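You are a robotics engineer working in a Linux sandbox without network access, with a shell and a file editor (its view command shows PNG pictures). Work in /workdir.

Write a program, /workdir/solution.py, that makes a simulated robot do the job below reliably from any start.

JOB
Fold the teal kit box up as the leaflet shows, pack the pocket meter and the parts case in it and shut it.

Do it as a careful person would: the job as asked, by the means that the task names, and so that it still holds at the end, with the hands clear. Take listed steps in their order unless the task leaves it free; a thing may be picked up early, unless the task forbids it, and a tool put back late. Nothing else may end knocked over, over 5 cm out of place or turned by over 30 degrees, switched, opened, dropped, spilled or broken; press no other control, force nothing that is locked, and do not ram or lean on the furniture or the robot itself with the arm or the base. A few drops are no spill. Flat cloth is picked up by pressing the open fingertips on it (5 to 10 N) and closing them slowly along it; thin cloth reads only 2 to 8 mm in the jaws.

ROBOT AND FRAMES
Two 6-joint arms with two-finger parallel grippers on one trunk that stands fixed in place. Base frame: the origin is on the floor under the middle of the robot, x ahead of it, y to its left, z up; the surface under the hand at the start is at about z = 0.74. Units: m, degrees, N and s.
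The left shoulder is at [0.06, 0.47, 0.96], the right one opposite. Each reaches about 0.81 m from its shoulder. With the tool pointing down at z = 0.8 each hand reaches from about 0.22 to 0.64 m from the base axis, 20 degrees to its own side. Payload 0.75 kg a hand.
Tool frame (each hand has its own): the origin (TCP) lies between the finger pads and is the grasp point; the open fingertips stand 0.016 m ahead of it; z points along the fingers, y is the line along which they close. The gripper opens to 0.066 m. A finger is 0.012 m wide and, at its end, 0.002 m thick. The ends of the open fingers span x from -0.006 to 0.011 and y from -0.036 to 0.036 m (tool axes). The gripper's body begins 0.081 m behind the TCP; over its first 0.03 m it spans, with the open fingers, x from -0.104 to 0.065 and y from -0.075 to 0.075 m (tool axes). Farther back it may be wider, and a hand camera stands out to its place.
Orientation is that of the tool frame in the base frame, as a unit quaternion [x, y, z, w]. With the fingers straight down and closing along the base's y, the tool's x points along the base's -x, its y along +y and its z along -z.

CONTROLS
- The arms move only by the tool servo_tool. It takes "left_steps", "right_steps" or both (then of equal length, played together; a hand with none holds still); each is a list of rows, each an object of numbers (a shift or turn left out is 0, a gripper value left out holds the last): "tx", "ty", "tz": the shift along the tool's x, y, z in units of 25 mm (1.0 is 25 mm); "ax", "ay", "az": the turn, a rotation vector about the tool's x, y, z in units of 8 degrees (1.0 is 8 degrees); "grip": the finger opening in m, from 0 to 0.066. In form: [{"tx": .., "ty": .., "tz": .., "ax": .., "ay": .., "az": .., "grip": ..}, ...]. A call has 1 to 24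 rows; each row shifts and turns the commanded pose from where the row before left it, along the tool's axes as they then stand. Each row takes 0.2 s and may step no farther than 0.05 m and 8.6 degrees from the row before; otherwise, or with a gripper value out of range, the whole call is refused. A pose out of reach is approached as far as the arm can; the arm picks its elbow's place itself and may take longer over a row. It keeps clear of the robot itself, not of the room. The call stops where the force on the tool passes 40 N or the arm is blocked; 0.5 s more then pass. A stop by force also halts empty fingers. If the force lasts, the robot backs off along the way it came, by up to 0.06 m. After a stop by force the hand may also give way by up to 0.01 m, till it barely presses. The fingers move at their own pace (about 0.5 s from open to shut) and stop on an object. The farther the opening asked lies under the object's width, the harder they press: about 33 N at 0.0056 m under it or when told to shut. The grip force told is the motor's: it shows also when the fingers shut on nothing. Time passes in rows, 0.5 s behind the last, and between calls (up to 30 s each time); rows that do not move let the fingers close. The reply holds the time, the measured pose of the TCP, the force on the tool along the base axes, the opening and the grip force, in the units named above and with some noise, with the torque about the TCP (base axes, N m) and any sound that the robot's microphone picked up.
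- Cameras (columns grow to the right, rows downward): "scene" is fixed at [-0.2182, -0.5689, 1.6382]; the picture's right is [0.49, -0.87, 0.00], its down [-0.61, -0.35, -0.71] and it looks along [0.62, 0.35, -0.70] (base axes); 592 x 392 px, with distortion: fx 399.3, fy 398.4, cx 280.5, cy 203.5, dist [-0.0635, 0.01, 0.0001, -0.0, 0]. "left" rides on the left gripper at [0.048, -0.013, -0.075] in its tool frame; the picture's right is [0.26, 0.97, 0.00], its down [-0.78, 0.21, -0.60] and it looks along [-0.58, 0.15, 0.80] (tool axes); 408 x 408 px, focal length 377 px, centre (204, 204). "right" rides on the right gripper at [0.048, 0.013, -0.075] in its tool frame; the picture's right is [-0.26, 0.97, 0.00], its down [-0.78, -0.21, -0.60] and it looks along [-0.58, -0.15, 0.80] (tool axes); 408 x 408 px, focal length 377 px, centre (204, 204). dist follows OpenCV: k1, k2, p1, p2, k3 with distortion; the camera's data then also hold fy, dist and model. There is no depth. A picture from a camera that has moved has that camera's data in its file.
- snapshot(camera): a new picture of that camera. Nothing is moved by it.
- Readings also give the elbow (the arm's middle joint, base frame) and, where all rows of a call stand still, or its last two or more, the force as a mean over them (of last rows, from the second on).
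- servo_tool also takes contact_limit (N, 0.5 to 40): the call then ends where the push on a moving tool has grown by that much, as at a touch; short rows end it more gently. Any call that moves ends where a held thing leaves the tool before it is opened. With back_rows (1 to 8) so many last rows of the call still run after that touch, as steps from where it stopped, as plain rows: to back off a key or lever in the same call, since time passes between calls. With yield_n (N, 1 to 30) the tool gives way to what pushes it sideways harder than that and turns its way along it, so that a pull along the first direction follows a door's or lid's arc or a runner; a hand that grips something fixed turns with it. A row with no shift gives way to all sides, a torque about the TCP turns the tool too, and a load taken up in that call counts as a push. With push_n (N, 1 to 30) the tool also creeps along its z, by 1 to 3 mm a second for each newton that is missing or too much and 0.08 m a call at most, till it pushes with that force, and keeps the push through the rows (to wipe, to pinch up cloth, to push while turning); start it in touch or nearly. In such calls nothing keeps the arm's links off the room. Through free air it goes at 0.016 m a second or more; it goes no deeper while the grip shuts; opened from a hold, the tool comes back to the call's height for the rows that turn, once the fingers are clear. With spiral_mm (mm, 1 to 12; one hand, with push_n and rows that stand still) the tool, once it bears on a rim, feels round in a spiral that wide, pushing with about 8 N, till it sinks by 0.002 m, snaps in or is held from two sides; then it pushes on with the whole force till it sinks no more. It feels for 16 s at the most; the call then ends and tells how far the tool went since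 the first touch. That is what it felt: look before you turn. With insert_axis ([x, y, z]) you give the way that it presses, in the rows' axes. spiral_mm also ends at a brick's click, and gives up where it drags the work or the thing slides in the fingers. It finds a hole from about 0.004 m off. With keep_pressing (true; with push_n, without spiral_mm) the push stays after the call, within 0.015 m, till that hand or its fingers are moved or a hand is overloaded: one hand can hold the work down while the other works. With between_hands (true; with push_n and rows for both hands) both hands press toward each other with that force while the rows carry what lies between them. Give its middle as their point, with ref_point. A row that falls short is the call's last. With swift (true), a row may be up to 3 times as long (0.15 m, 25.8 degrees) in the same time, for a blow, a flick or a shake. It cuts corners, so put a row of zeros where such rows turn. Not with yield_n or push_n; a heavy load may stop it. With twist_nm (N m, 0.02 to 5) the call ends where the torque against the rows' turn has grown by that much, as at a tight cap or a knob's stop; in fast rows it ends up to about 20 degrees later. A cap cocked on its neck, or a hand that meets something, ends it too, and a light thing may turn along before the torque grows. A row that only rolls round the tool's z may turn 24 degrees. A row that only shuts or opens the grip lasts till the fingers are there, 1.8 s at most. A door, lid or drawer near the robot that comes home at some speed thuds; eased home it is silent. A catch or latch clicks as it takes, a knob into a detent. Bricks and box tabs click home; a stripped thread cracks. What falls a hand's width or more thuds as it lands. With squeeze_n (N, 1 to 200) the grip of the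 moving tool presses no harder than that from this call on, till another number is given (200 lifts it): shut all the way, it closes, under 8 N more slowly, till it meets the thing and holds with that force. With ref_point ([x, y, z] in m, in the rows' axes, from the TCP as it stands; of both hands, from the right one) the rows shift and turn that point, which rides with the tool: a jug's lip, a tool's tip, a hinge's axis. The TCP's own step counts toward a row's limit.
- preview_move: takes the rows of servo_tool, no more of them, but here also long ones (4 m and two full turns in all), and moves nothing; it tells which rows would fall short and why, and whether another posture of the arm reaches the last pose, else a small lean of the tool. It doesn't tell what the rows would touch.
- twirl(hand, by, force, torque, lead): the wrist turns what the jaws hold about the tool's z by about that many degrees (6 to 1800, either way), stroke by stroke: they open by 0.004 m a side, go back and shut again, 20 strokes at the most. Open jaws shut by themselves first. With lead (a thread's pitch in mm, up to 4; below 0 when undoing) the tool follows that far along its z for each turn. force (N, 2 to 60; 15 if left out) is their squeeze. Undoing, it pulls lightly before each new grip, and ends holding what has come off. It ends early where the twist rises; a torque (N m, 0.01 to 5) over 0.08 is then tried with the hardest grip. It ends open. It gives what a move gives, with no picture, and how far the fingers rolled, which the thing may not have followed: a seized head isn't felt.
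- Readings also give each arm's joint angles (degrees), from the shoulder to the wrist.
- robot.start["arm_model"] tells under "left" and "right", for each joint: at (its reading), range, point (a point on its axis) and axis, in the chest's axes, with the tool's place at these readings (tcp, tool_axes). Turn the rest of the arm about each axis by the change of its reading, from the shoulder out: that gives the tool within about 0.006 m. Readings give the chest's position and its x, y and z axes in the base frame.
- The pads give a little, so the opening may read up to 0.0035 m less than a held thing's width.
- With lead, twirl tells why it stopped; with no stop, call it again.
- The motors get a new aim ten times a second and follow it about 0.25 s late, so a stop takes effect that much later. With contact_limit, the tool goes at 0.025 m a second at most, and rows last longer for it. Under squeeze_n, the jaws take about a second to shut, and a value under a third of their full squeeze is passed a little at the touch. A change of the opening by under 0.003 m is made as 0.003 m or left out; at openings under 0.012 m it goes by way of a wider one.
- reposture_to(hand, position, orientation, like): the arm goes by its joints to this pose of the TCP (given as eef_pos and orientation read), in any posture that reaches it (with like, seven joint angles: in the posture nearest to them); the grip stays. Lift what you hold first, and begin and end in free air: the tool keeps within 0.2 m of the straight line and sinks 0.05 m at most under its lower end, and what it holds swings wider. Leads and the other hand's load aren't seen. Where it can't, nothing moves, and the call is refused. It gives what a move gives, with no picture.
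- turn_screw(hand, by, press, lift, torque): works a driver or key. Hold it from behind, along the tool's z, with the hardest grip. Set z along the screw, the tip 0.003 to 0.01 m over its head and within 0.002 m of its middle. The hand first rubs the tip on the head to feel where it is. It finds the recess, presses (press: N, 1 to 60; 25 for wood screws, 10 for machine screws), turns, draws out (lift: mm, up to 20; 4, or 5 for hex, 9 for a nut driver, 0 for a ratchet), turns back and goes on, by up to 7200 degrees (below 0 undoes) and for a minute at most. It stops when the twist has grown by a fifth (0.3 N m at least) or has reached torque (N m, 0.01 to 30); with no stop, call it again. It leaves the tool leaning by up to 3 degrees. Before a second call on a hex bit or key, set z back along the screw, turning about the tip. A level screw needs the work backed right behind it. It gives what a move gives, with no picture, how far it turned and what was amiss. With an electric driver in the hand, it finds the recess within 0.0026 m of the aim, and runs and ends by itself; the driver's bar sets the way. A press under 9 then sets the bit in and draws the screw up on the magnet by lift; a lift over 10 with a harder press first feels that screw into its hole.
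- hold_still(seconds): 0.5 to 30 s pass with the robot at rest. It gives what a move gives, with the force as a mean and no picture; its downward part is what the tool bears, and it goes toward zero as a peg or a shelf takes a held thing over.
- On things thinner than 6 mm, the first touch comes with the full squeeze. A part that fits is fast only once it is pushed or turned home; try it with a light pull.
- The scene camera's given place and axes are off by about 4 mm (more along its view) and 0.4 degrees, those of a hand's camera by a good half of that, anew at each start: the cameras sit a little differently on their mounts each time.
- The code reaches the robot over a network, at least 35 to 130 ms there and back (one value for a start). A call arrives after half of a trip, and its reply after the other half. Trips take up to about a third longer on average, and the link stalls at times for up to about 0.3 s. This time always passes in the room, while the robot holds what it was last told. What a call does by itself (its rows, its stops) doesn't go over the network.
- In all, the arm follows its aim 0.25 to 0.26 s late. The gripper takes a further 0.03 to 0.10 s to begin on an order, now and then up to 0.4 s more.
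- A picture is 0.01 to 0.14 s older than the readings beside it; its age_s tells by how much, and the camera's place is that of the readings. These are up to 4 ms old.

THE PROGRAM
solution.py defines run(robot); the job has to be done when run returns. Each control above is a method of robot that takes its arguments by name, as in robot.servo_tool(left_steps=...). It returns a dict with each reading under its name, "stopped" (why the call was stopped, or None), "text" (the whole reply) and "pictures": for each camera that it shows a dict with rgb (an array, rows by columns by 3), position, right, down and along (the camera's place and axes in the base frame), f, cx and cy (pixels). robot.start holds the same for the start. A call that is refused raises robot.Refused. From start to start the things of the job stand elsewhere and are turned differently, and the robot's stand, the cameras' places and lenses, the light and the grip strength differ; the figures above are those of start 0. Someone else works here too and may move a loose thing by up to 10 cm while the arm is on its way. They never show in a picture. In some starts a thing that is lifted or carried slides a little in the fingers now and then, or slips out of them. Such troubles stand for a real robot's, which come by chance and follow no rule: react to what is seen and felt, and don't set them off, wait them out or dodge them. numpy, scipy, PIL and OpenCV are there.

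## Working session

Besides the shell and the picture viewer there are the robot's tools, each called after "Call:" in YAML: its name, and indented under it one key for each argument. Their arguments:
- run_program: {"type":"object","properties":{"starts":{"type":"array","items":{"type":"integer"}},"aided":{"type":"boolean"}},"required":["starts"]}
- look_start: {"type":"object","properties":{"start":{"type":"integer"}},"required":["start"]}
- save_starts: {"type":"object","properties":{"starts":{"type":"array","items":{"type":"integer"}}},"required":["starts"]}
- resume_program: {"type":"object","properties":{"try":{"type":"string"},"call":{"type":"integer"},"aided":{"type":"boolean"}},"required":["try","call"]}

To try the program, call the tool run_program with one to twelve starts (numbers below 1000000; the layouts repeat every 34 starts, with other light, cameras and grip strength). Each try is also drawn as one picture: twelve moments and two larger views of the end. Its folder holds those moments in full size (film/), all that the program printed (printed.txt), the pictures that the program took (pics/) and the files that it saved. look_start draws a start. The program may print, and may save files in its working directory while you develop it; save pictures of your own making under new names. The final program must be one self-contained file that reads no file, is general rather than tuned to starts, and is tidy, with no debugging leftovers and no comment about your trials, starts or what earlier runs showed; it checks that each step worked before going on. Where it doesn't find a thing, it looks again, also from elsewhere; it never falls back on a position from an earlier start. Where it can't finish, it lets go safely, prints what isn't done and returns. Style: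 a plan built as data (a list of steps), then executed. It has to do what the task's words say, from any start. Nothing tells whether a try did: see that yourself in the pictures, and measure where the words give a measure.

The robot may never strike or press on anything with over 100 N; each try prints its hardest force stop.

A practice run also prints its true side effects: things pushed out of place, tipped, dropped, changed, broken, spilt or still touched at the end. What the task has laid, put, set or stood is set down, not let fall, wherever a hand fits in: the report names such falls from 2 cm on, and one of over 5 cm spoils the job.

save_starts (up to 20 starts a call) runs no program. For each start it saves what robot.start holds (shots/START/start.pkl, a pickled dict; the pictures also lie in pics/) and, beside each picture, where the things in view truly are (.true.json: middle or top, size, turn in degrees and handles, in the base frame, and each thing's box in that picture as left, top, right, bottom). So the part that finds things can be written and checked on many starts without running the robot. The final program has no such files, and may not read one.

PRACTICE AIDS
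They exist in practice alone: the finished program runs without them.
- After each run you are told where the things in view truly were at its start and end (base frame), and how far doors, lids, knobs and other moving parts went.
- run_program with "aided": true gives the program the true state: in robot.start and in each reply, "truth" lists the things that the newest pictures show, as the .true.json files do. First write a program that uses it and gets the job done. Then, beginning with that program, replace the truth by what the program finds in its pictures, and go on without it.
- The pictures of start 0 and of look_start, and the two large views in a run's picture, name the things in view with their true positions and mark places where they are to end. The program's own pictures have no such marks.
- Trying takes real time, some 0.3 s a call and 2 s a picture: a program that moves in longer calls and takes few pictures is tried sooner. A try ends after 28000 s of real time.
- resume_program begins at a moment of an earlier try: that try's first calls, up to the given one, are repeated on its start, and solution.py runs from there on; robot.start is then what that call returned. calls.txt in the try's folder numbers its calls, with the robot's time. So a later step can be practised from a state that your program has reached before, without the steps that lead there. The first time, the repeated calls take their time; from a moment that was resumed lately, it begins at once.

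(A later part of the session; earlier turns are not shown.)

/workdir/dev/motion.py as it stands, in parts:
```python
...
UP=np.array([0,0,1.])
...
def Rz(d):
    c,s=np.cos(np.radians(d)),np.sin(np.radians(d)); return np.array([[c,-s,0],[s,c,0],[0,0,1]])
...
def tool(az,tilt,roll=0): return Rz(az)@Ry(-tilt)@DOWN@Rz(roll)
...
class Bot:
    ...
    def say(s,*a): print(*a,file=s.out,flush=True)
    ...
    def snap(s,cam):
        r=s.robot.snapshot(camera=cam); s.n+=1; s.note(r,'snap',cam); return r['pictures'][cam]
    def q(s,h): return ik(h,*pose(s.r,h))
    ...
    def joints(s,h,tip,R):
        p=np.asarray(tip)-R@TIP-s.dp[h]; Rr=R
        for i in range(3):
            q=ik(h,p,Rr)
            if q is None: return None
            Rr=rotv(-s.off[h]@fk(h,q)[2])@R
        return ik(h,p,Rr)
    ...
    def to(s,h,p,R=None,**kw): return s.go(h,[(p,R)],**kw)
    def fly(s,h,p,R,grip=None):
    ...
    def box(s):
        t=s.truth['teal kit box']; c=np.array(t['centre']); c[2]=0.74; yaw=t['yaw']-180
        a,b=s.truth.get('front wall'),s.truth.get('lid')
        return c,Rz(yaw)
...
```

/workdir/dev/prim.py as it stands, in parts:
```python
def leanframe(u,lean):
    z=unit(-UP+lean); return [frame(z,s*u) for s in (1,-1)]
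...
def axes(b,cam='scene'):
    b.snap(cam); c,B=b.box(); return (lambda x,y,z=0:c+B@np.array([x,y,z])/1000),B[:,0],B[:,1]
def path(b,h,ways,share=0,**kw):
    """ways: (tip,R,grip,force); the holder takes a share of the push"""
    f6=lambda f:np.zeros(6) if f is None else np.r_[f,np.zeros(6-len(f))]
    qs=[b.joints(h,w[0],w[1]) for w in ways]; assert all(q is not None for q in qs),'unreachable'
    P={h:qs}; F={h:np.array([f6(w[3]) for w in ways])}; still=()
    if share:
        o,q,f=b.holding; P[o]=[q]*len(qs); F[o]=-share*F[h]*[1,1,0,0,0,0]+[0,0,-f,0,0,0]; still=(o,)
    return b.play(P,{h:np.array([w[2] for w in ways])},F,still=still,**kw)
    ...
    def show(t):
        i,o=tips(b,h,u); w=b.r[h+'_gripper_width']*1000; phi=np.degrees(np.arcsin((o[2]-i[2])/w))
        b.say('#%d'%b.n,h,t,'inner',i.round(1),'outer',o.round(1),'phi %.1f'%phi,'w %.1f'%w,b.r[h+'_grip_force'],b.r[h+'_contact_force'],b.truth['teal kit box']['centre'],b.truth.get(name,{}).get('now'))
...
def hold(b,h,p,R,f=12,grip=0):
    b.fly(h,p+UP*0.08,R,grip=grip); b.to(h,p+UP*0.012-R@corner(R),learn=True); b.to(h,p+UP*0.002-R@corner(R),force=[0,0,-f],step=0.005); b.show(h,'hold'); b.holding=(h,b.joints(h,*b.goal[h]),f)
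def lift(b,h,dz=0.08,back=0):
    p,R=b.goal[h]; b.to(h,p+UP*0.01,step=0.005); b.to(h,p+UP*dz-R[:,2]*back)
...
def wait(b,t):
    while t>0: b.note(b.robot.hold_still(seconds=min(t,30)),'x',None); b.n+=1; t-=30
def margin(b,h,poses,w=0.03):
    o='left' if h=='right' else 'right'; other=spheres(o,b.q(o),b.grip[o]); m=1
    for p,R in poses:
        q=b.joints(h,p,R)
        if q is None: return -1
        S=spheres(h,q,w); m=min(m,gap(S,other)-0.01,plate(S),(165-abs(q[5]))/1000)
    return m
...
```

```bash
cd /workdir && cat dev/prim.py && cat dev/exp.py && cat mk o res mont
```

```text
def leanframe(u,lean):
    z=unit(-UP+lean); return [frame(z,s*u) for s in (1,-1)]
def pick(b,h,p,Rs):
    qs=[b.joints(h,p,R) for R in Rs]
    return Rs[min((abs(q[5]),i) for i,q in enumerate(qs) if q is not None)[1]]
def corner(R): return np.array([-0.005*np.sign(R[2,0])*min(1,abs(R[2,0])*8),0,0])
def tips(b,h,u):
    p,R=b.where(h); w=b.r[h+'_gripper_width']; c,B=b.box(); s=np.sign(R[:,1]@u)
    return [(p+R@corner(R)+k*s*R[:,1]*w/2-c)@B*1000 for k in (-1,1)]
def axes(b,cam='scene'):
    b.snap(cam); c,B=b.box(); return (lambda x,y,z=0:c+B@np.array([x,y,z])/1000),B[:,0],B[:,1]
def path(b,h,ways,share=0,**kw):
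    """ways: (tip,R,grip,force); the holder takes a share of the push"""
    f6=lambda f:np.zeros(6) if f is None else np.r_[f,np.zeros(6-len(f))]
    qs=[b.joints(h,w[0],w[1]) for w in ways]; assert all(q is not None for q in qs),'unreachable'
    P={h:qs}; F={h:np.array([f6(w[3]) for w in ways])}; still=()
    if share:
        o,q,f=b.holding; P[o]=[q]*len(qs); F[o]=-share*F[h]*[1,1,0,0,0,0]+[0,0,-f,0,0,0]; still=(o,)
    return b.play(P,{h:np.array([w[2] for w in ways])},F,still=still,**kw)
def pry(b,h,H,u,L,lean,rock=24,press=15,assist=7,name=None,sq=8,mid=-2.5):
    ax=np.cross(u,UP); d=61.5-L
    R0=pick(b,h,H,leanframe(u,lean)); cn=corner(R0)
    def at(phi,w,dz=0,out=0):
        R=rot(ax,phi)@R0; P=H+u*(L+out-w)/1000+UP*0.003
        return P+UP*dz/1000+rot(ax,phi)@u*w/2000-R@cn,R
    def show(t):
        i,o=tips(b,h,u); w=b.r[h+'_gripper_width']*1000; phi=np.degrees(np.arcsin((o[2]-i[2])/w))
        b.say('#%d'%b.n,h,t,'inner',i.round(1),'outer',o.round(1),'phi %.1f'%phi,'w %.1f'%w,b.r[h+'_grip_force'],b.r[h+'_contact_force'],b.truth['teal kit box']['centre'],b.truth.get(name,{}).get('now'))
    w0=66; pt=cn-R0.T@u*(L+d)/2000; F=[0,0,-press,*(pt/2)]; G=[*(-u*assist-UP*press),*pt]
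    b.fly(h,*at(-4.5,w0,70,5),grip=w0/1000)
    b.to(h,*at(-4.5,w0,7,5),step=0.015,grip=w0/1000,learn=True)
    path(b,h,[(*at(-4.5,w0,z,o),w0/1000,[0,0,-3]) for z,o in ((4,5),(2,5),(2,2),(2,-1),(2,-3))]); show('touch')
    path(b,h,[(*at(p,w0,0,-3),w0/1000,[*(-UP*f-u*f/5),*pt/2]) for p,f in ((-3.5,6),(mid,press))]); show('down')
    path(b,h,[(*at(p,w0-2,0,-3),0.045,G) for p in (mid,mid+.3,mid+.6,mid+.9)],squeeze_n=sq); show('close')
    path(b,h,[(*at(p,w0-2-p/6,0,-3),0.045,G) for p in np.arange(-1,rock+1,2)]); show('rock')
    H=H-u*0.006
    b.to(h,*at(rock,L+d,8),grip=0.066)
    b.to(h,*at(rock/2,w0,40,5)); show('up')
def hold(b,h,p,R,f=12,grip=0):
    b.fly(h,p+UP*0.08,R,grip=grip); b.to(h,p+UP*0.012-R@corner(R),learn=True); b.to(h,p+UP*0.002-R@corner(R),force=[0,0,-f],step=0.005); b.show(h,'hold'); b.holding=(h,b.joints(h,*b.goal[h]),f)
def lift(b,h,dz=0.08,back=0):
    p,R=b.goal[h]; b.to(h,p+UP*0.01,step=0.005); b.to(h,p+UP*dz-R[:,2]*back)
def sweep(b,h,H,u,L,lean,th0,top,ramp=5,parts=3):
    ax=np.cross(u,UP); R=pick(b,h,H,[rot(ax,-ramp)@R for R in leanframe(u,lean)]); down=rot(ax,-ramp)@-UP
    off=lambda w:-rot(ax,-ramp)@u*w/2-R@corner(R)
    def arc(a):
        e=rot(ax,a)@u; n=rot(ax,a)@-UP; E=H+UP*0.0015+e*L/1000+n*0.0015
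        p=E+down*0.012 if a<90-ramp else E-e*0.010
        p[2]=max(p[2],H[2]+0.001); w=np.interp(a,[50,120],[0.06,0.022])
        return p+off(w),R,w,rot(ax,max(a,np.interp(a,[0,90],[80,90])))@UP*np.interp(a,[10,30,60],[5,4.5,3.5])
    out=H+u*(L+6)/1000+off(0.06)
    b.fly(h,out+UP*0.04,R,grip=0.06)
    b.to(h,out+UP*0.001,step=0.008,learn=True); b.show(h,'beside')
    for part in np.array_split(np.linspace(th0,top,int((top-th0)/5)+2),parts):
        path(b,h,[arc(a) for a in part]); b.show(h,'swept %d'%part[-1])
    return arc
def drag(b,goal,yaw=0,f=6):
    c,B=b.box(); y0=np.degrees(np.arctan2(B[1,0],B[0,0])); spots={'left':np.array([0,0.11,0.003]),'right':np.array([0,-0.2,0.003])}; Rs={}
    for h,s in spots.items():
        Rs[h]=tool(-60 if h=='left' else 60,15,0); hold(b,h,c+B@s-UP*0.003,Rs[h],f,0.066 )
    n=int(max(np.linalg.norm(goal-c)+abs(yaw-y0)*0.004,0.01)/0.006)
    P={}; F={}
    for h,s in spots.items():
        pts=[c+(goal-c)*t+Rz(y0+(yaw-y0)*t)@s for t in np.linspace(0,1,n+1)]
        P[h]=[b.joints(h,p-Rs[h]@corner(Rs[h]),Rs[h]) for p in pts[1:]]; F[h]=[*(unit(pts[-1]-pts[0])*0.4*f-UP*f)]
    b.play(P,None,F); b.show('left','dragged'); b.show('right','dragged')
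    for h in spots: lift(b,h)

def home(b,h):
    s=1 if h=='left' else -1
    b.fly(h,np.array([0.32,s*0.30,0.88]),tool(-s*45,10,0),grip=0.066)

def edge(H,u,L,a):
    ax=np.cross(u,UP); e=rot(ax,a)@u; n=rot(ax,a)@-UP
    return H+UP*0.0015+e*L/1000+n*0.0015,e,n
def raise_(b,h,H,u,L,lean,ramp=7,push=10,top=40,w=0.06):
    ax=np.cross(u,UP); R=pick(b,h,H,[rot(ax,-ramp)@R for R in leanframe(u,lean)])
    off=-rot(ax,-ramp)@u*w/2-R@corner(R); pt=R.T@-off; E=H+u*L/1000+off
    b.fly(h,E+u*0.006+UP*0.04,R,grip=w)
    b.to(h,E+u*0.006+UP*0.005,step=0.012,learn=True); b.show(h,'above')
    path(b,h,[(E+u*o/1000+UP*z/1000,R,w,[*(-UP*3),*pt]) for o,z in ((6,2),(6,0),(4,0),(2,0),(0,0))]); b.show(h,'touch')
    path(b,h,[(E-u*k/1000,R,w,[*(-UP*3-u*push*k/3),*pt]) for k in (1,2,3)],share=0.45); b.show(h,'push')
    for part in np.array_split(np.arange(0,top+1,2.5),3):
        ways=[]
        for a in part:
            p,e,n=edge(H-u*0.003,u,L,a); f=np.interp(a,[0,15,25,45],[0,2.3,3,3.3])
            ways.append((p+off,R,w,[*(-e*push-n*f),*pt]))
        path(b,h,ways,share=0.45); b.show(h,'lifted %d'%a)
    p,e,n=edge(H,u,L,top)
    path(b,h,[(p+off+u*k,R,w,None) for k in (0.003,0.01,0.02)],share=0.45); b.show(h,'off')

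def fold(b,h,H,u,L,lean,top,ramp=7,push=8,first=35,w=0.06,share=0.45,wend=0.022,verbose=True,dwell=()):
    ax=np.cross(u,UP); R=pick(b,h,H,[rot(ax,-ramp)@R for R in leanframe(u,lean)]); down=rot(ax,-ramp)@-UP
    off=lambda w:-rot(ax,-ramp)@u*w/2-R@corner(R)
    pt=R.T@-off(w); E=H+u*L/1000+off(w)
    show=(lambda t:b.show(h,t)) if verbose else (lambda t:0)
    b.fly(h,E+u*0.006+UP*0.04,R,grip=w)
    b.to(h,E+u*0.006+UP*0.005,step=0.012,learn=True)
    ways=[(E+u*o/1000+UP*z/1000,R,w,[*(-UP*2-u*f),*pt]) for o,z,f in ((6,2,0),(6,0,0),(4,0,1),(2,0,2),(0,0,3),(-1,0,push*.7),(-2,0,push),(-2,0,push))]
    path(b,h,ways,share=share); show('push')
    for part in np.array_split(np.arange(0,first+1,2.5),2):
        ways=[]
        for a in part:
            p,e,n=edge(H-u*0.002,u,L,a); f=np.interp(a,[0,15,25,45],[0,2.3,3,3.3])
            ways.append((p+off(w),R,w,[*(-e*push-n*f),*pt]))
        path(b,h,ways,share=share); show('lifted %d'%a)
    p,e,n=edge(H,u,L,first)
    path(b,h,[(p+off(w)+u*0.003,R,w,None),(E+u*0.006+UP*0.022,R,w,None),(E+u*0.007+UP*0.012,R,w,None),(E+u*0.007+UP*0.005,R,w,None),(E+u*0.007+UP*0.001,R,w,None)],share=share); show('off')
    def arc(a,f=1):
        Ed,e,n=edge(H,u,L,a)
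        p=Ed+down*0.011 if a<90-ramp else Ed-e*0.009
        p[2]=max(p[2],H[2]+0.001); ww=np.interp(a,[50,120,150],[w,wend,0.004])
        return p+off(ww),R,ww,rot(ax,max(a,np.interp(a,[0,90],[80,90])))@UP*np.interp(a,[10,30,60,125,150,175],[4,4,3.3,4,13,19])*f
    for part in np.array_split(np.linspace(12,top,int((top-12)/5)+2),2):
        path(b,h,[arc(a) for a in part],share=share); show('swept %d'%part[-1])
    for k,t in enumerate(dwell):
        if k: path(b,h,[arc(a) for a in np.linspace(top*0.5+5,top,7)],share=share)
        wait(b,t); show('dwelt %d'%t)
        if k<len(dwell)-1: path(b,h,[arc(a,f) for a,f in zip(np.linspace(top-12,top*0.5+5,7),(.6,.3,0,0,0,0,0))],share=share); show('rest')
    path(b,h,[arc(a,f) for a,f in zip(np.linspace(top-12,max(top*0.5+5,60),7),(.6,.3,0,0,0,0,0))],share=share); lift(b,h,0.05); show('done')
def ear(b,h,s,f,top=160,r=42,t=25):
    c,B=b.box(); W=lambda v:c+B@np.asarray(v,float)/1000
    th0=b.truth['left side' if s>0 else 'right side']['now']
    R=tool(-55*f,15,0)
    def at(ph,back=6,k=1):
        th=np.radians(th0+8*k*np.cos(np.radians(max(ph,0)))); ph=np.radians(ph)
        e=np.array([s*np.cos(th),0,np.sin(th)]); m=np.array([-s*np.sin(th),0,np.cos(th)]); y=np.array([0,f,0])
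        d=y*np.cos(ph)+m*np.sin(ph); n=m*np.cos(ph)-y*np.sin(ph)
        return W(np.array([s*86.5,f*83.3,1.5])+e*t+d*r-n*back),R,0.0,B@n*3*k
    p0=at(0,28,0)[0]; p0[2]=0.764
    b.fly(h,p0+UP*0.06,R,grip=0); b.to(h,p0,learn=True); b.show(h,'beside')
    for part in np.array_split(np.arange(0,top+1,10),3):
        path(b,h,[at(a,np.interp(a,[0,90,150],[12,8,5])) for a in part],share=0.4); b.show(h,'ear %d'%part[-1])
    path(b,h,[at(a,6,k) for a,k in ((top-15,.6),(top-35,.3),(top-55,0))],share=0.4)
    p=b.goal[h][0].copy(); p[2]=0.83; b.to(h,p); b.show(h,'up')

def nudge(b,h,H,u,L,lean,ramp=7,push=8,first=35,w=0.06,share=0.45,stiff=1,curl=False):
    ax=np.cross(u,UP); R=pick(b,h,H,[rot(ax,-ramp)@R for R in leanframe(u,lean)])
    off=-rot(ax,-ramp)@u*w/2-R@corner(R)
    pt=R.T@-off; E=H+u*L/1000+off
    b.fly(h,E+u*0.006+UP*0.04,R,grip=w)
    b.to(h,E+u*0.006+UP*0.005,step=0.012,learn=True)
    ways=[(E+u*o/1000+UP*z/1000,R,w,[*(-UP*2-u*f),*pt]) for o,z,f in ((6,2,0),(6,0,0),(4,0,1),(2,0,2),(0,0,3),(-1,0,push*.7),(-2,0,push),(-2,0,push))]
    path(b,h,ways,share=share); b.show(h,'push')
    for part in np.array_split(np.linspace(0,first,16),2):
        ways=[]
        for a in part:
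            p,e,n=edge(H-u*0.002,u,L-curl*a*a/300,a); f=np.interp(a,[0,15,25,45],[0,2.3,3,3.3])*stiff
            if curl: e=rot(ax,a*0.5)@e; n=rot(ax,a*0.5)@n
            ways.append((p+off,R,w,[*(-e*push-n*f),*pt]))
        path(b,h,ways,share=share); b.show(h,'lifted %d'%a)
    p,e,n=edge(H,u,L,first)
    path(b,h,[(p+off+u*0.004,R,w,None),(p+off+u*0.02,R,w,None),(E+u*0.02+UP*0.05,R,w,None)],share=share); b.show(h,'off')
def front(b,h='left'):
    W,X,Y=axes(b)
    nudge(b,h,W(0,86.5),Y,102.6,-Y*0,ramp=12,push=6,first=45,stiff=0.5,curl=True)
    W,X,Y=axes(b)
    U=lambda a:np.array([np.cos(np.radians(a)),np.sin(np.radians(a))])
    P=lambda al,T,d:np.array([86.5,1.5])+49.2*U(al)+6.7*U(al+T/2)+d*U(al+T)+2.5*U(al+T-90)
    R0=pick(b,h,W(0,150,50),[rot(X,-45)@R for R in leanframe(Y,0)]); R0=rot(X,45)@R0
    def way(p,tilt,w,f=(0,0)):
        m=p+U(-tilt)*w/2; R=rot(X,-tilt)@R0
        return W(0,m[0],m[1]),R,w/1000,Y*f[0]+UP*f[1]
    t,R,w,_=way(np.array([205,3]),45,0)
    b.fly(h,t+UP*0.04,R,grip=0); b.to(h,t,learn=True); b.show(h,'beside')
    ways=[way(np.array([y,2.5]),45,0) for y in (198,191,184)]+[way(np.array([180,5]),45,0)]
    for al in np.arange(10,91,5):
        p=P(al,al/4.5,np.interp(al,[10,90],[36,32])); ways.append(way(p,45,np.clip((p[1]-20)*0.9,0,49),U(al+90)*2))
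    path(b,h,ways,share=0.4); b.show(h,'upright')
    path(b,h,[way(P(90,T,np.interp(T,[20,90],[32,28])),45,49,U(180+T)*4.5) for T in np.arange(25,91,5)],share=0.4); b.show(h,'level'); b.snap('scene'); b.snap(h)
    Q=np.array([88.,22])
    for Ts in (np.arange(95,141,5),np.arange(145,181,5)):
        ways=[]
        for T in Ts:
            p=P(90,T,28); ways.append(way(p,np.degrees(np.arctan2(p[1]-Q[1],Q[0]-p[0])),np.linalg.norm(p-Q)-2,U(180+T)*4.5+[-4,0]))
        path(b,h,ways,share=0.4); b.show(h,'rolled %d'%T); b.snap('scene'); b.snap(h)
    t,R,w,f=ways[-1]
    path(b,h,[(t,R,0.004,f)]*3); b.show(h,'pinched')
    path(b,h,[(t-Y*0.001*k,R,0.004,-Y*2*k-UP*k) for k in (1,2,3)],share=0.4); b.show(h,'in'); b.snap('scene'); b.snap(h)
    path(b,h,[(t,R,0.03,None)]*3); b.show(h,'open'); lift(b,h,0.07); b.snap('scene'); b.show(h,'up')

def ear2(b,h,s,f,top=165,r=38):
    c,B=b.box(); W=lambda x,y,z:c+B@np.array([s*x,f*y,z])/1000; X,Y=B[:,0],B[:,1]
    R0=pick(b,h,W(100,100,30),leanframe(X,-f*Y*0.25))
    def way(xo,xi,y,tilt,force=(0,0),z=30):
        R=rot(Y,-s*tilt)@R0; w=max(xo-xi,0)
        return W((xo+xi)/2,y,z-w/2*np.sin(np.radians(tilt))),R,min(w/1000,0.066),s*X*force[0]+f*Y*force[1]
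    t,R,_,_=way(132,132,118,10)
    b.fly(h,t+UP*0.05,R,grip=0); b.to(h,t,learn=True); b.show(h,'beside')
    def at(ph):
        sn,cs=np.sin(np.radians(ph)),np.cos(np.radians(ph))
        xi=86.5-r*sn+np.interp(ph,[0,90,150,180],[7,0,-2,-3]); y=83.3+r*cs+np.interp(ph,[0,90,150,180],[0,9,6,0])
        xo=min(np.interp(ph,[0,120,160],[114,112,88]),xi+66)
        return way(max(xo,xi),xi,y,np.interp(ph,[90,160],[10,0]),np.array([-cs,-sn])*np.interp(ph,[120,160],[3,0]))
    for part in np.array_split(np.r_[-40,np.arange(-25,top+1,10)],2):
        path(b,h,[at(a) for a in part],share=0.4); b.show(h,'ear %d'%part[-1])
    t,R,w,_=at(top)
    path(b,h,[(t,R,w,None)]*2,share=0.4); b.show(h,'pinched')
    y=83.3-r+4
    path(b,h,[way(xo,xi,y,0,z=z) for xo,xi,z in ((92,70,32),(94,60,38),(95,55,48),(95,55,60),(95,55,80))],share=0.4); b.show(h,'up')

def wait(b,t):
    while t>0: b.note(b.robot.hold_still(seconds=min(t,30)),'x',None); b.n+=1; t-=30
def margin(b,h,poses,w=0.03):
    o='left' if h=='right' else 'right'; other=spheres(o,b.q(o),b.grip[o]); m=1
    for p,R in poses:
        q=b.joints(h,p,R)
        if q is None: return -1
        S=spheres(h,q,w); m=min(m,gap(S,other)-0.01,plate(S),(165-abs(q[5]))/1000)
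    return m
def ear3(b,h,s,f,top=150,r=38,dwell=0):
    c,B=b.box(); W=lambda x,y,z:c+B@np.array([s*x,f*y,z])/1000; X,Y=B[:,0],B[:,1]
    def at(ph,R0,z=27):
        sn,cs=np.sin(np.radians(ph)),np.cos(np.radians(ph))
        return W(87.5-r*sn,83.3+r*cs,z),Rz(s*f*ph)@R0
    def score(R0):
        ps=[at(a,R0) for a in range(0,top+1,5)]; qs=[b.joints(h,*p) for p in ps]
        if any(q is None for q in qs) or np.abs(np.diff([q[5] for q in qs])).max()>90: return -1
        return margin(b,h,ps)
    R0=max(leanframe(X,0*Y),key=score); b.say('margin',[round(score(R)*1000) for R in leanframe(X,0*Y)])
    t,R=at(0,R0)
    b.fly(h,t+UP*0.05,R,grip=0.036); b.to(h,t,learn=True); b.show(h,'astride')
    path(b,h,[(t,R,0.0,None)]*3); b.show(h,'gripped')
    for part in np.array_split(np.linspace(0,top,top//8+2)[1:],2):
        path(b,h,[(*at(a,R0),0.0,Rz(s*f*a)@X*-s*2.5) for a in part],share=0.4); b.show(h,'ear %d'%part[-1])
    wait(b,dwell)
    path(b,h,[(*at(a,R0),0.0,None) for a in np.linspace(top,90,(top-90)//8+2)[1:]],share=0.4)
    path(b,h,[(*at(90,R0,z),0.03,None) for z in (27,27,27,35,50,65,80)],share=0.4); b.show(h,'up')

def carry(b,h,name,goal,yaw,z=0.0):
    b.snap('scene'); t=b.truth[name]; c=np.array(t['centre']); c[2]=t['foot_top_z'][0]
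    u=Rz(t['yaw'])[:,0]; R=pick(b,h,c,leanframe(u,0*u))
    b.fly(h,c+UP*0.07,R,grip=0.066); b.to(h,c+UP*0.004,learn=True); b.show(h,'at '+name)
    path(b,h,[(c+UP*0.004,R,0.046,None)]*4); b.show(h,'gripped')
    b.to(h,c+UP*0.08); g=np.array([*goal,0.74+z]); R=pick(b,h,g,leanframe(Rz(yaw)[:,0],0*u))
    b.fly(h,g+UP*0.08,R); b.to(h,g+UP*0.01,learn=True); b.to(h,g+UP*0.003,step=0.004); b.show(h,'down')
    path(b,h,[(g+UP*0.003,R,0.066,None)]*3); b.to(h,g+UP*0.08)
def prise(b,h,H,u,L,ramp=3,push=7,first=42,w=0.06,share=0.5,stiff=1,curl=0,lean=np.zeros(3),tries=3):
    ax=np.cross(u,UP); R=pick(b,h,H,[rot(ax,-ramp)@R for R in leanframe(u,lean)])
    off=-rot(ax,-ramp)@u*w/2-R@corner(R)
    pt=R.T@-off; E=H+u*L/1000+off
    b.fly(h,E+u*0.007+UP*0.04,R,grip=w)
    for k in range(tries):
        b.to(h,E+u*0.007+UP*0.005,step=0.012,learn=True)
        path(b,h,[(E+u*o/1000+UP*z/1000,R,w,[*(-UP*2-u*f),*pt]) for o,z,f in ((7,2,0),(7,0,0),(5,-.5,1),(3,-1,2),(1,-1.5,3),(0,-2,4),(-1,-2.5,5))],share=share); b.show(h,'touch')
        P=b.where(h)[0]; H1=P-off-u*L/1000
        ways=[(P-u*0.0005*i-UP*0.0005*i,R,w,[*(-UP*2-u*push),*pt]) for i in (1,2)]
        for a in np.linspace(0,first,15)[1:]:
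            p,e,n=edge(H1-u*0.001,u,L-curl*a*a/300,a); f=np.interp(a,[0,15,25,45],[0,2.3,2.8,3])*stiff
            if curl: e=rot(ax,a*0.5)@e; n=rot(ax,a*0.5)@n
            ways.append((p+off,R,w,[*(-e*push-n*f),*pt]))
        path(b,h,ways,share=share); b.show(h,'lifted')
        slip=(b.goal[h][0]-b.where(h)[0])@u>0.011
        p=ways[-1][0]; E=E+u*((P-E)@u)
        path(b,h,[(p+u*0.006,R,w,None),(E+u*0.008+UP*(p-E)[2],R,w,None),(E+u*0.01+UP*0.025,R,w,None)],share=share); b.show(h,'slipped' if slip else 'off')
        if not slip: return True
    raise SystemExit
def swing(b,h,H,u,L,top,lean=np.zeros(3),ramp=7,w=0.05,share=0.45,dwell=(),th0=15):
    ax=np.cross(u,UP); R=pick(b,h,H,[rot(ax,-ramp)@R for R in leanframe(u,lean)]); down=rot(ax,-ramp)@-UP
    off=lambda w:-rot(ax,-ramp)@u*w/2-R@corner(R)
    def arc(a,f=1):
        Ed,e,n=edge(H,u,L,a)
        p=Ed+down*0.012 if a<90-ramp else Ed-e*0.011
        p[2]=max(p[2],H[2]+0.003); ww=np.interp(a,[50,120,150],[w,0.022,0.004])
        return p+off(ww),R,ww,rot(ax,max(a,np.interp(a,[0,90],[80,90])))@UP*np.interp(a,[10,30,60,125,150,175],[2,3,3,3,10,16])*f
    b.to(h,H+u*(L+7)/1000+off(w)+UP*0.003,R,step=0.008,grip=w,learn=True)
    path(b,h,[arc(a) for a in np.linspace(th0,top,int((top-th0)/6)+2)],share=share); b.show(h,'swept')
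    back=[arc(a,f) for a,f in zip(np.linspace(top-12,top*0.5+5,7),(.6,.3,0,0,0,0,0))]
    for k,t in enumerate(dwell):
        if k: path(b,h,[arc(a) for a in np.linspace(top*0.5+5,top,7)],share=share)
        wait(b,t); b.show(h,'dwelt %d'%t)
        if k<len(dwell)-1: path(b,h,back,share=share); b.show(h,'rest')
    path(b,h,back,share=share); lift(b,h,0.05); b.show(h,'done')
def body(b):
    carry(b,'left','pocket meter',(0.52,0.37),0)
    for s in (-1,1):
        W,X,Y=axes(b)
        drag(b,np.array([0.388 if s<0 else 0.356,0.10,0.74]),2 if s<0 else 0); home(b,'left'); W,X,Y=axes(b)
        hold(b,'right',W(-s*20,-15),tool(80,45,0),20)
        W,X,Y=axes(b)
        prise(b,'left',W(s*86.5,50),s*X,48.9)
        W,X,Y=axes(b)
        swing(b,'left',W(s*86.5,50),s*X,48.9,138,dwell=(5,10,20,30) if s<0 else (30,))
        lift(b,'right',0.07)
    W,X,Y=axes(b); drag(b,np.array([0.365,-0.005,0.74]),0); home(b,'left'); W,X,Y=axes(b); b.show('left')
#!/bin/bash
cd /workdir; cat dev/motion.py dev/prim.py dev/exp.py > solution.py; python3 -c "import ast;ast.parse(open('solution.py').read())"
#!/bin/bash
d=$(ls -d /workdir/runs/*_start* | sort | tail -1); n=$(basename $d | cut -d_ -f1)
for x in /workdir/runs/${n}_*; do echo "== $x"; cat $x/out.txt | sed 's/| box/|/; s/, 0.74.\]/]/; s/ (the readings are from.*//' | cut -c1-200; tail -4 $x/printed.txt; done; date
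#!/usr/bin/env python3
import sys,pickle,glob
d=glob.glob(f'/workdir/runs/{sys.argv[1]}*')[0]
log=pickle.load(open(d+'/log.pkl','rb'))
e=[e for e in log if e['n']==int(sys.argv[2])][-1]
pickle.dump({k:v for k,v in e.items() if k not in('r','read')},open('/workdir/dev/resume.pkl','wb')); print(d,e['t'],e['kind'])
#!/usr/bin/env python3
# mont [run] pattern... : tile pictures of a run into view/a.png
import sys,glob,os,cv2,numpy as np
args=sys.argv[1:]; scale=1.0; cols=3
while args and args[0].startswith('-'):
    if args[0]=='-s': scale=float(args[1])
    if args[0]=='-c': cols=int(args[1])
    args=args[2:]
d=sorted(glob.glob('/workdir/runs/*_start*'))[-1]
if args and '_start' in args[0]: d='/workdir/runs/'+args[0]; args=args[1:]
fs=[f for a in (args or ['pics/*.png']) for f in sorted(glob.glob(d+'/'+a))]
ims=[]
for f in fs:
    im=cv2.resize(cv2.imread(f),None,fx=scale,fy=scale,interpolation=cv2.INTER_CUBIC if scale>1 else cv2.INTER_AREA); cv2.putText(im,os.path.basename(f)[:-4],(4,14),0,0.45,(0,255,255),1); ims.append(im)
H=max(i.shape[0] for i in ims); W=max(i.shape[1] for i in ims); cols=min(cols,len(ims)); rows=-(-len(ims)//cols)
o=np.zeros((H*rows,W*cols,3),np.uint8)
for k,i in enumerate(ims): o[k//cols*H:k//cols*H+i.shape[0],k%cols*W:k%cols*W+i.shape[1]]=i
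cv2.imwrite('/workdir/view/a.png',o); print(len(ims),o.shape)
```

```bash
cd /workdir && ./res 039 110 && ls runs/039_start0 runs/039_start0/film && ./mont -c 3 039_start0 'film/*' ; ls start0/pics view
```

```text
/workdir/runs/039_start0 267.3 snap
runs/039_start0:
calls.txt
film
film.png
log.pkl
out.txt
pics
printed.txt
solution.py

runs/039_start0/film:
00_0s.png
01_15s.png
02_23s.png
03_41s.png
04_58s.png
05_71s.png
06_91s.png
07_156s.png
08_176s.png
09_202s.png
10_245s.png
11_267s.png
12 (1600, 1920, 3)
start0/pics:
000_left.json
000_left.png
000_right.json
000_right.png
000_scene.json
000_scene.png

view:
a.png
b.png
```

View /workdir/start0/pics/000_scene.png

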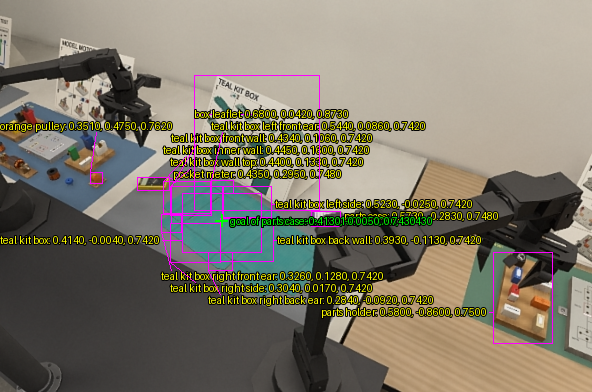

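View /workdir/runs/039_start0/film/11_267s.png

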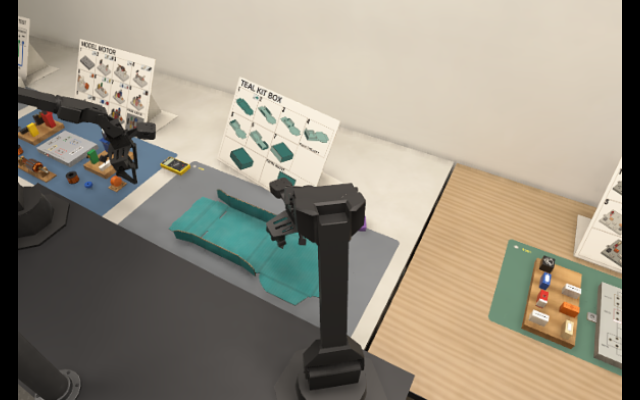

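```bash
cd /workdir && cat runs/039_start0/out.txt | cut -c1-220 | tail -60; cat runs/039_start0/printed.txt | tail; nproc; free -g
```

```text
#7 at pocket meter l tip [-37.1 298.8 4.3] err [-0.7 1.3 0.3] 0.1d F [3.2 -2.4 5.0] w65.9 | box [0.414, -0.004, 0.742] 169.0 0 
#8 gripped l tip [-36.4 298.4 4.2] err [-0.0 0.9 0.2] 0.2d F [-0.2 -1.1 -1.6] w51.1 | box [0.414, -0.004, 0.742] 169.0 0 
#12 down l tip [35.0 387.9 4.6] err [2.3 0.6 1.6] 0.5d F [-5.0 -0.4 5.7] w51.1 | box [0.414, -0.004, 0.742] 169.0 0 
#18 hold l tip [2.1 108.1 4.2] err [-2.0 1.5 0.9] 0.8d F [-9.6 3.8 13.9] w65.9 | box [0.413, -0.004, 0.742] 169.0 0 
#21 hold r tip [-0.9 -197.1 3.7] err [-1.5 -1.5 0.4] 0.5d F [-4.3 -6.3 18.1] w65.9 | box [0.415, -0.004, 0.742] 169.0 0 
#23 dragged l tip [-18.5 117.8 4.9] err [-3.1 3.3 0.6] 1.0d F [11.1 -9.5 -1.3] w65.9 | box [0.4, 0.091, 0.742] 179.0 0 
#23 dragged r tip [1.0 -187.9 3.1] err [0.4 -1.2 -1.2] 0.2d F [-8.4 -15.2 10.6] w65.9 | box [0.4, 0.091, 0.742] 179.0 0 
#32 hold r tip [19.8 -14.2 3.5] err [-1.7 -3.7 -2.0] 1.8d F [-8.0 -10.7 27.1] w0.0 | box [0.399, 0.091, 0.741] 179.0 0 
#36 touch l tip [-103.8 49.1 2.7] err [0.7 -0.9 3.7] 1.7d F [-17.4 12.2 18.7] w61.6 | box [0.399, 0.091, 0.741] 179.0 0 
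#37 lifted l tip [-78.5 49.5 38.8] err [15.4 2.6 3.0] 2.3d F [-1.2 1.2 -8.5] w60.1 | box [0.4, 0.09, 0.741] 177.0 0 
#38 slipped l tip [-116.8 46.6 26.9] err [-0.3 -0.3 0.3] 0.2d F [2.4 -1.6 4.7] w60.1 | box [0.4, 0.09, 0.741] 177.0 0 
#40 touch l tip [-105.7 45.7 2.4] err [-0.2 -1.6 3.4] 0.8d F [-15.2 6.6 18.2] w61.6 | box [0.4, 0.09, 0.741] 177.0 0 
#41 lifted l tip [-91.3 45.8 36.0] err [3.7 0.3 0.4] 1.8d F [-12.7 3.5 -5.2] w61.6 | box [0.401, 0.089, 0.741] 176.0 0 rs=42
#42 off l tip [-117.8 44.5 27.4] err [-0.2 -1.4 0.9] 0.4d F [3.2 -2.8 5.3] w60.1 | box [0.401, 0.089, 0.741] 176.0 0 rs=16
#45 swept l tip [-52.1 49.3 29.7] err [2.7 -0.7 1.1] 1.0d F [-14.8 8.3 10.9] w12.1 | box [0.402, 0.089, 0.741] 176.0 0 rbe=-7 rfe=-7 rs=139
#46 dwelt 5 l tip [-50.5 49.0 28.1] err [4.2 -1.0 -0.5] 1.1d F [-12.9 6.3 9.0] w12.5 | box [0.402, 0.089, 0.741] 176.0 0 rbe=-17 rfe=-17 rs=142
#47 rest l tip [-80.1 49.8 40.0] err [0.8 -0.1 1.4] 0.4d F [9.5 -11.5 -4.7] w40.2 | box [0.402, 0.089, 0.741] 176.0 0 rbe=-3 rfe=-3 rs=82
#49 dwelt 10 l tip [-48.6 49.5 28.7] err [6.2 -0.5 0.1] 1.3d F [-9.2 5.8 8.6] w12.5 | box [0.402, 0.089, 0.741] 176.0 0 rbe=-20 rfe=-20 rs=143
#50 rest l tip [-79.7 49.1 40.1] err [1.2 -0.8 1.5] 0.5d F [9.4 -11.0 -6.1] w40.2 | box [0.402, 0.089, 0.741] 176.0 0 rbe=-7 rfe=-7 rs=85
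#52 dwelt 20 l tip [-47.3 49.4 27.9] err [7.4 -0.5 -0.8] 1.4d F [-7.5 4.1 8.4] w12.5 | box [0.402, 0.089, 0.741] 176.0 0 rbe=-24 rfe=-24 rs=145
#53 rest l tip [-80.2 48.3 39.4] err [0.7 -0.6 0.8] 0.6d F [10.2 -11.4 -6.7] w41.0 | box [0.402, 0.09, 0.741] 176.0 0 rbe=-10 rfe=-10 rs=86
#55 dwelt 30 l tip [-47.8 48.1 27.3] err [6.9 -0.9 -1.4] 1.6d F [-7.1 2.4 8.1] w11.3 | box [0.402, 0.09, 0.741] 176.0 0 rbe=-25 rfe=-25 rs=145
#58 done l tip [-80.8 48.0 89.7] err [0.0 -0.9 1.1] 0.2d F [-0.5 1.7 -9.7] w40.6 | box [0.402, 0.09, 0.741] 176.0 0 rbe=-11 rfe=-11 rs=86
#64 hold l tip [0.3 107.8 4.5] err [-1.3 0.8 1.2] 0.3d F [-4.0 2.8 15.4] w65.5 | box [0.404, 0.09, 0.741] 176.0 0 rbe=-11 rfe=-11 rs=86
#67 hold r tip [-0.7 -197.0 3.2] err [-1.7 -2.2 -0.1] 0.7d F [-5.3 -6.3 16.9] w65.5 | box [0.404, 0.09, 0.742] 176.0 0 rbe=-11 rfe=-11 rs=86
#68 dragged l tip [-10.1 109.2 5.3] err [-2.7 1.5 1.0] 0.7d F [12.2 -7.1 -1.4] w65.9 | box [0.364, 0.098, 0.742] 179.0 0 rbe=-11 rfe=-11 rs=86
#68 dragged r tip [-5.6 -196.3 3.2] err [-3.4 -2.4 -1.1] 0.9d F [12.5 11.0 -2.7] w65.9 | box [0.364, 0.098, 0.742] 179.0 0 rbe=-11 rfe=-11 rs=86
#77 hold r tip [-20.1 -14.5 4.2] err [-0.7 -3.0 -1.3] 1.2d F [-7.2 -12.5 28.7] w0.0 | box [0.364, 0.098, 0.741] 179.0 0 rbe=-11 rfe=-11 rs=86
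#81 touch l tip [104.7 50.7 1.8] err [-0.8 0.7 2.7] 1.1d F [25.1 -12.1 -6.2] w60.8 | box [0.363, 0.098, 0.741] 179.0 0 rbe=-11 rfe=-11 rs=86
#82 lifted l tip [75.7 40.3 30.0] err [-21.1 -6.1 -4.9] 3.5d F [15.4 -13.3 -6.7] w59.7 | box [0.36, 0.099, 0.741] -179.0 0 ls=10 rbe=-11 rfe=-11 rs=86
#83 slipped l tip [120.9 43.5 27.0] err [1.6 -1.5 0.4] 0.4d F [-16.8 12.8 3.9] w59.7 | box [0.36, 0.099, 0.741] -179.0 0 ls=10 rbe=-11 rfe=-11 rs=86
#85 touch l tip [104.0 43.2 2.8] err [-4.3 -2.1 3.8] 1.3d F [23.0 -12.6 -5.0] w60.8 | box [0.36, 0.099, 0.741] -179.0 0 ls=11 rbe=-11 rfe=-11 rs=86
#86 lifted l tip [81.6 43.6 36.8] err [-9.9 -0.0 0.8] 2.4d F [20.4 -10.8 -5.0] w60.5 | box [0.36, 0.099, 0.741] -179.0 0 ls=59 rbe=-11 rfe=-11 rs=86
#87 off l tip [113.9 45.5 25.1] err [-0.2 0.4 -1.4] 0.3d F [-16.0 12.8 2.9] w59.7 | box [0.36, 0.099, 0.741] -179.0 0 ls=26 rbe=-11 rfe=-11 rs=86
#90 swept l tip [49.2 48.5 31.4] err [-5.5 -0.6 2.7] 1.3d F [4.8 0.3 13.8] w10.9 | box [0.36, 0.099, 0.741] -178.0 0 lbe=-7 lfe=-7 ls=139 rbe=-11 rfe=-11 rs=86
#91 dwelt 30 l tip [45.3 48.4 26.1] err [-9.3 -0.7 -2.6] 1.7d F [1.7 0.1 10.8] w11.3 | box [0.36, 0.099, 0.741] -178.0 0 lbe=-33 lfe=-33 ls=148 rbe=-11 rfe=-11 rs=86
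#94 done l tip [81.1 48.5 92.7] err [0.3 -0.1 4.1] 0.2d F [-1.5 1.6 -7.4] w40.2 | box [0.36, 0.099, 0.741] -178.0 0 lbe=-15 lfe=-15 ls=88 rbe=-11 rfe=-11 rs=86
#100 hold l tip [0.3 107.2 4.7] err [-1.0 0.4 1.4] 0.2d F [-4.2 1.0 19.3] w65.5 | box [0.361, 0.098, 0.742] -178.0 0 lbe=-15 lfe=-15 ls=88 rbe=-11 rfe=-11 rs=86
#103 hold r tip [0.2 -197.0 2.9] err [-1.3 -2.1 -0.4] 0.5d F [-3.9 -6.7 15.6] w65.9 | box [0.361, 0.098, 0.742] -178.0 0 lbe=-15 lfe=-15 ls=88 rbe=-11 rfe=-11 rs=86
#104 dragged l tip [-0.3 104.0 4.6] err [2.3 1.2 0.3] 0.6d F [-7.0 15.9 12.6] w65.9 | box [0.37, -0.002, 0.742] -180.0 0 lbe=-15 lfe=-15 ls=88 rbe=-11 rfe=-11 rs=86
#104 dragged r tip [-2.6 -201.9 4.0] err [-0.0 -3.1 -0.3] 0.5d F [9.5 9.7 -1.0] w65.9 | box [0.37, -0.002, 0.742] -180.0 0 lbe=-15 lfe=-15 ls=88 rbe=-11 rfe=-11 rs=86
#110  l tip [-50.3 302.4 141.5] err [-0.3 -0.6 1.5] 0.5d F [10.1 -8.4 -3.4] w65.9 | box [0.37, -0.003, 0.742] -180.0 0 lbe=-15 lfe=-15 ls=88 rbe=-11 rfe=-11 rs=86
2
               total        used        free      shared  buff/cache   available
Mem:               3           0           3           0           0           3
Swap:              0           0           0
```

```bash
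cd /workdir && python3 - <<'E'
import re
s=open('dev/prim.py').read()
# drop obsolete primitives
def cut(s,name):
    m=re.search(r'^def %s\(.*?(?=^def |\Z)'%name,s,re.S|re.M); return s[:m.start()]+s[m.end():]
open('dev/prim_old.py','w').write(s)
for n in ('pry','sweep','raise_','fold','ear2','tips','ear3'): s=cut(s,n)
s+='''
def ear3(b,h,s,f,top=152,r=38,dwell=0,a0=-10,z0=25):
    c,B=b.box(); W=lambda x,y,z:c+B@np.array([s*x,f*y,z])/1000; X,Y=B[:,0],B[:,1]
    def at(ph,R0,z=z0):
        sn,cs=np.sin(np.radians(ph)),np.cos(np.radians(ph))
        return W(87.5-r*sn,83.3+r*cs,z),Rz(s*f*ph)@R0
    def score(R0):
        ps=[at(a,R0) for a in range(a0,top+1,5)]; qs=[b.joints(h,*p) for p in ps]
        if any(q is None for q in qs) or np.abs(np.diff([q[5] for q in qs])).max()>90: return -1
        b.say('  roll',qs[0][5].round(),qs[-1][5].round(),'elbow',min(q[2] for q in qs).round())
        return margin(b,h,ps)
    R0=max(leanframe(X,0*Y),key=score)
    t,R=at(a0,R0)
    b.fly(h,t+UP*0.05,R,grip=0.04); b.to(h,t,learn=True); b.show(h,'astride')
    path(b,h,[(t,R,0.0,None)]*4); b.show(h,'gripped')
    for part in np.array_split(np.linspace(a0,top,(top-a0)//7+2)[1:],2):
        path(b,h,[(*at(a,R0),0.0,Rz(s*f*a)@X*-s*1.5) for a in part]); b.show(h,'ear %d'%part[-1])
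    wait(b,dwell); b.show(h,'dwelt')
    path(b,h,[(*at(a,R0),0.0,None) for a in np.linspace(top,95,(top-95)//7+2)[1:]]); b.show(h,'back')
    path(b,h,[(*at(95,R0,z),0.03,None) for z in (z0,z0,z0,35,50,65,80)]); b.snap('scene'); b.show(h,'up')
'''
open('dev/prim.py','w').write(s)
E
cat > dev/exp.py <<'E'
def body(b):
    W,X,Y=axes(b)
    hold(b,'right',W(0,-200),tool(60,15,0),10,0.066)
    for s in (-1,1):
        W,X,Y=axes(b)
        ear3(b,'left',s,1,dwell=10)
    lift(b,'right'); W,X,Y=axes(b)
    hold(b,'left',W(0,165),tool(-60,15,0),10,0.066)
    for s in (-1,1):
        W,X,Y=axes(b)
        ear3(b,'right',s,-1,dwell=10)
    lift(b,'left'); W,X,Y=axes(b); b.show('left')
E
./mk
```

```text
(no output)
```

Call:
resume_program:
  try: "039_start0"
  call: 110
  aided: true

```text
start 0: the program ran to its end; ended at 396 s after 55 calls; force stops 0; side effects: none; picture: runs/040_start0/film.png
truly, at the start (base frame, m): teal kit box middle [0.414, -0.004, 0.742], turned 169.0 degrees; pocket meter middle [0.435, 0.295, 0.748], turned 27.0 degrees; teal kit box inside top [0.413, -0.005, 0.743], turned 169.0 degrees; parts case middle [0.573, -0.283, 0.748], turned -154.0 degrees; teal kit box right front ear middle [0.326, 0.128, 0.742], turned to 0.0 degrees (shut 90.0, open 0.0); teal kit box wall top middle [0.44, 0.133, 0.742], turned to 0.0 degrees (shut 90.0, open 0.0); teal kit box inner wall middle [0.445, 0.16, 0.742], turned to 0.0 degrees (shut 90.0, open 0.0); teal kit box front wall middle [0.434, 0.106, 0.742], turned to 0.0 degrees (shut 90.0, open 0.0); teal kit box right side middle [0.304, 0.017, 0.742], turned to -0.0 degrees (shut 90.0, open 0.0); teal kit box left front ear middle [0.544, 0.086, 0.742], turned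 to 0.0 degrees (shut 90.0, open 0.0); teal kit box right back ear middle [0.284, -0.092, 0.742], turned to -0.0 degrees (shut 90.0, open 0.0); teal kit box left side middle [0.523, -0.025, 0.742], turned to -0.0 degrees (shut 90.0, open 0.0); parts holder middle [0.58, -0.86, 0.75], turned -90.0 degrees; teal kit box back wall middle [0.393, -0.113, 0.742], turned to -0.1 degrees (shut 90.0, open 0.0); orange pulley middle [0.351, 0.475, 0.762], turned 180.0 degrees; box leaflet middle [0.68, 0.042, 0.873], turned -101.0 degrees
truly, at the end (base frame, m): teal kit box middle [0.37, -0.002, 0.742], turned -179.0 degrees; pocket meter middle [0.521, 0.368, 0.748], turned -1.0 degrees; teal kit box inside top [0.37, -0.003, 0.743], turned -179.0 degrees; parts case middle [0.573, -0.283, 0.748], turned -154.0 degrees; teal kit box left back ear middle [0.431, -0.084, 0.767], turned to 89.6 degrees (shut 90.0, open 0.0); teal kit box inner wall middle [0.366, 0.165, 0.741], turned to 0.4 degrees (shut 90.0, open 0.0); teal kit box wall top middle [0.367, 0.137, 0.742], turned to 0.0 degrees (shut 90.0, open 0.0); teal kit box front wall middle [0.368, 0.11, 0.742], turned to -0.5 degrees (shut 90.0, open 0.0); teal kit box left side middle [0.457, 0.0, 0.766], turned to 88.7 degrees (shut 90.0, open 0.0); teal kit box back wall middle [0.372, -0.113, 0.742], turned to 0.0 degrees (shut 90.0, open 0.0); teal kit box left front ear middle [0.426, 0.083, 0.767], turned to 89.7 degrees (shut 90.0, open 0.0); teal kit box right front ear middle [0.31, 0.08, 0.768], turned to 91.0 degrees (shut 90.0, open 0.0); teal kit box right back ear middle [0.312, -0.086, 0.767], turned to 90.1 degrees (shut 90.0, open 0.0); teal kit box right side middle [0.282, -0.004, 0.766], turned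 to 86.9 degrees (shut 90.0, open 0.0); teal kit box lid middle [0.375, -0.219, 0.741], turned to 0.1 degrees (shut 90.0, open 0.0); teal kit box left lid wing middle [0.476, -0.22, 0.742], turned to 0.1 degrees (shut 90.0, open 0.0)
truly, parts that move: teal kit box right front ear turns from 90 (shut) to 0 (open) degrees: 0 at the start, -24.8 to 152.9 on the way, 91 at the end; teal kit box wall top turns from 90 (shut) to 0 (open) degrees: 0 at the start, -0.3 to 0.5 on the way, 0 at the end; teal kit box inner wall turns from 90 (shut) to 0 (open) degrees: 0 at the start, 0 to 0.5 on the way, 0.4 at the end; teal kit box front wall turns from 90 (shut) to 0 (open) degrees: 0 at the start, -0.7 to 0.7 on the way, -0.5 at the end; teal kit box right side turns from 90 (shut) to 0 (open) degrees: -0 at the start, -0 to 145 on the way, 86.9 at the end; teal kit box left front ear turns from 90 (shut) to 0 (open) degrees: 0 at the start, -32.7 to 150.6 on the way, 89.7 at the end; teal kit box right back ear turns from 90 (shut) to 0 (open) degrees: -0 at the start, -24.7 to 151.3 on the way, 90.1 at the end; teal kit box left side turns from 90 (shut) to 0 (open) degrees: -0 at the start, -0 to 147.8 on the way, 88.7 at the end
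```

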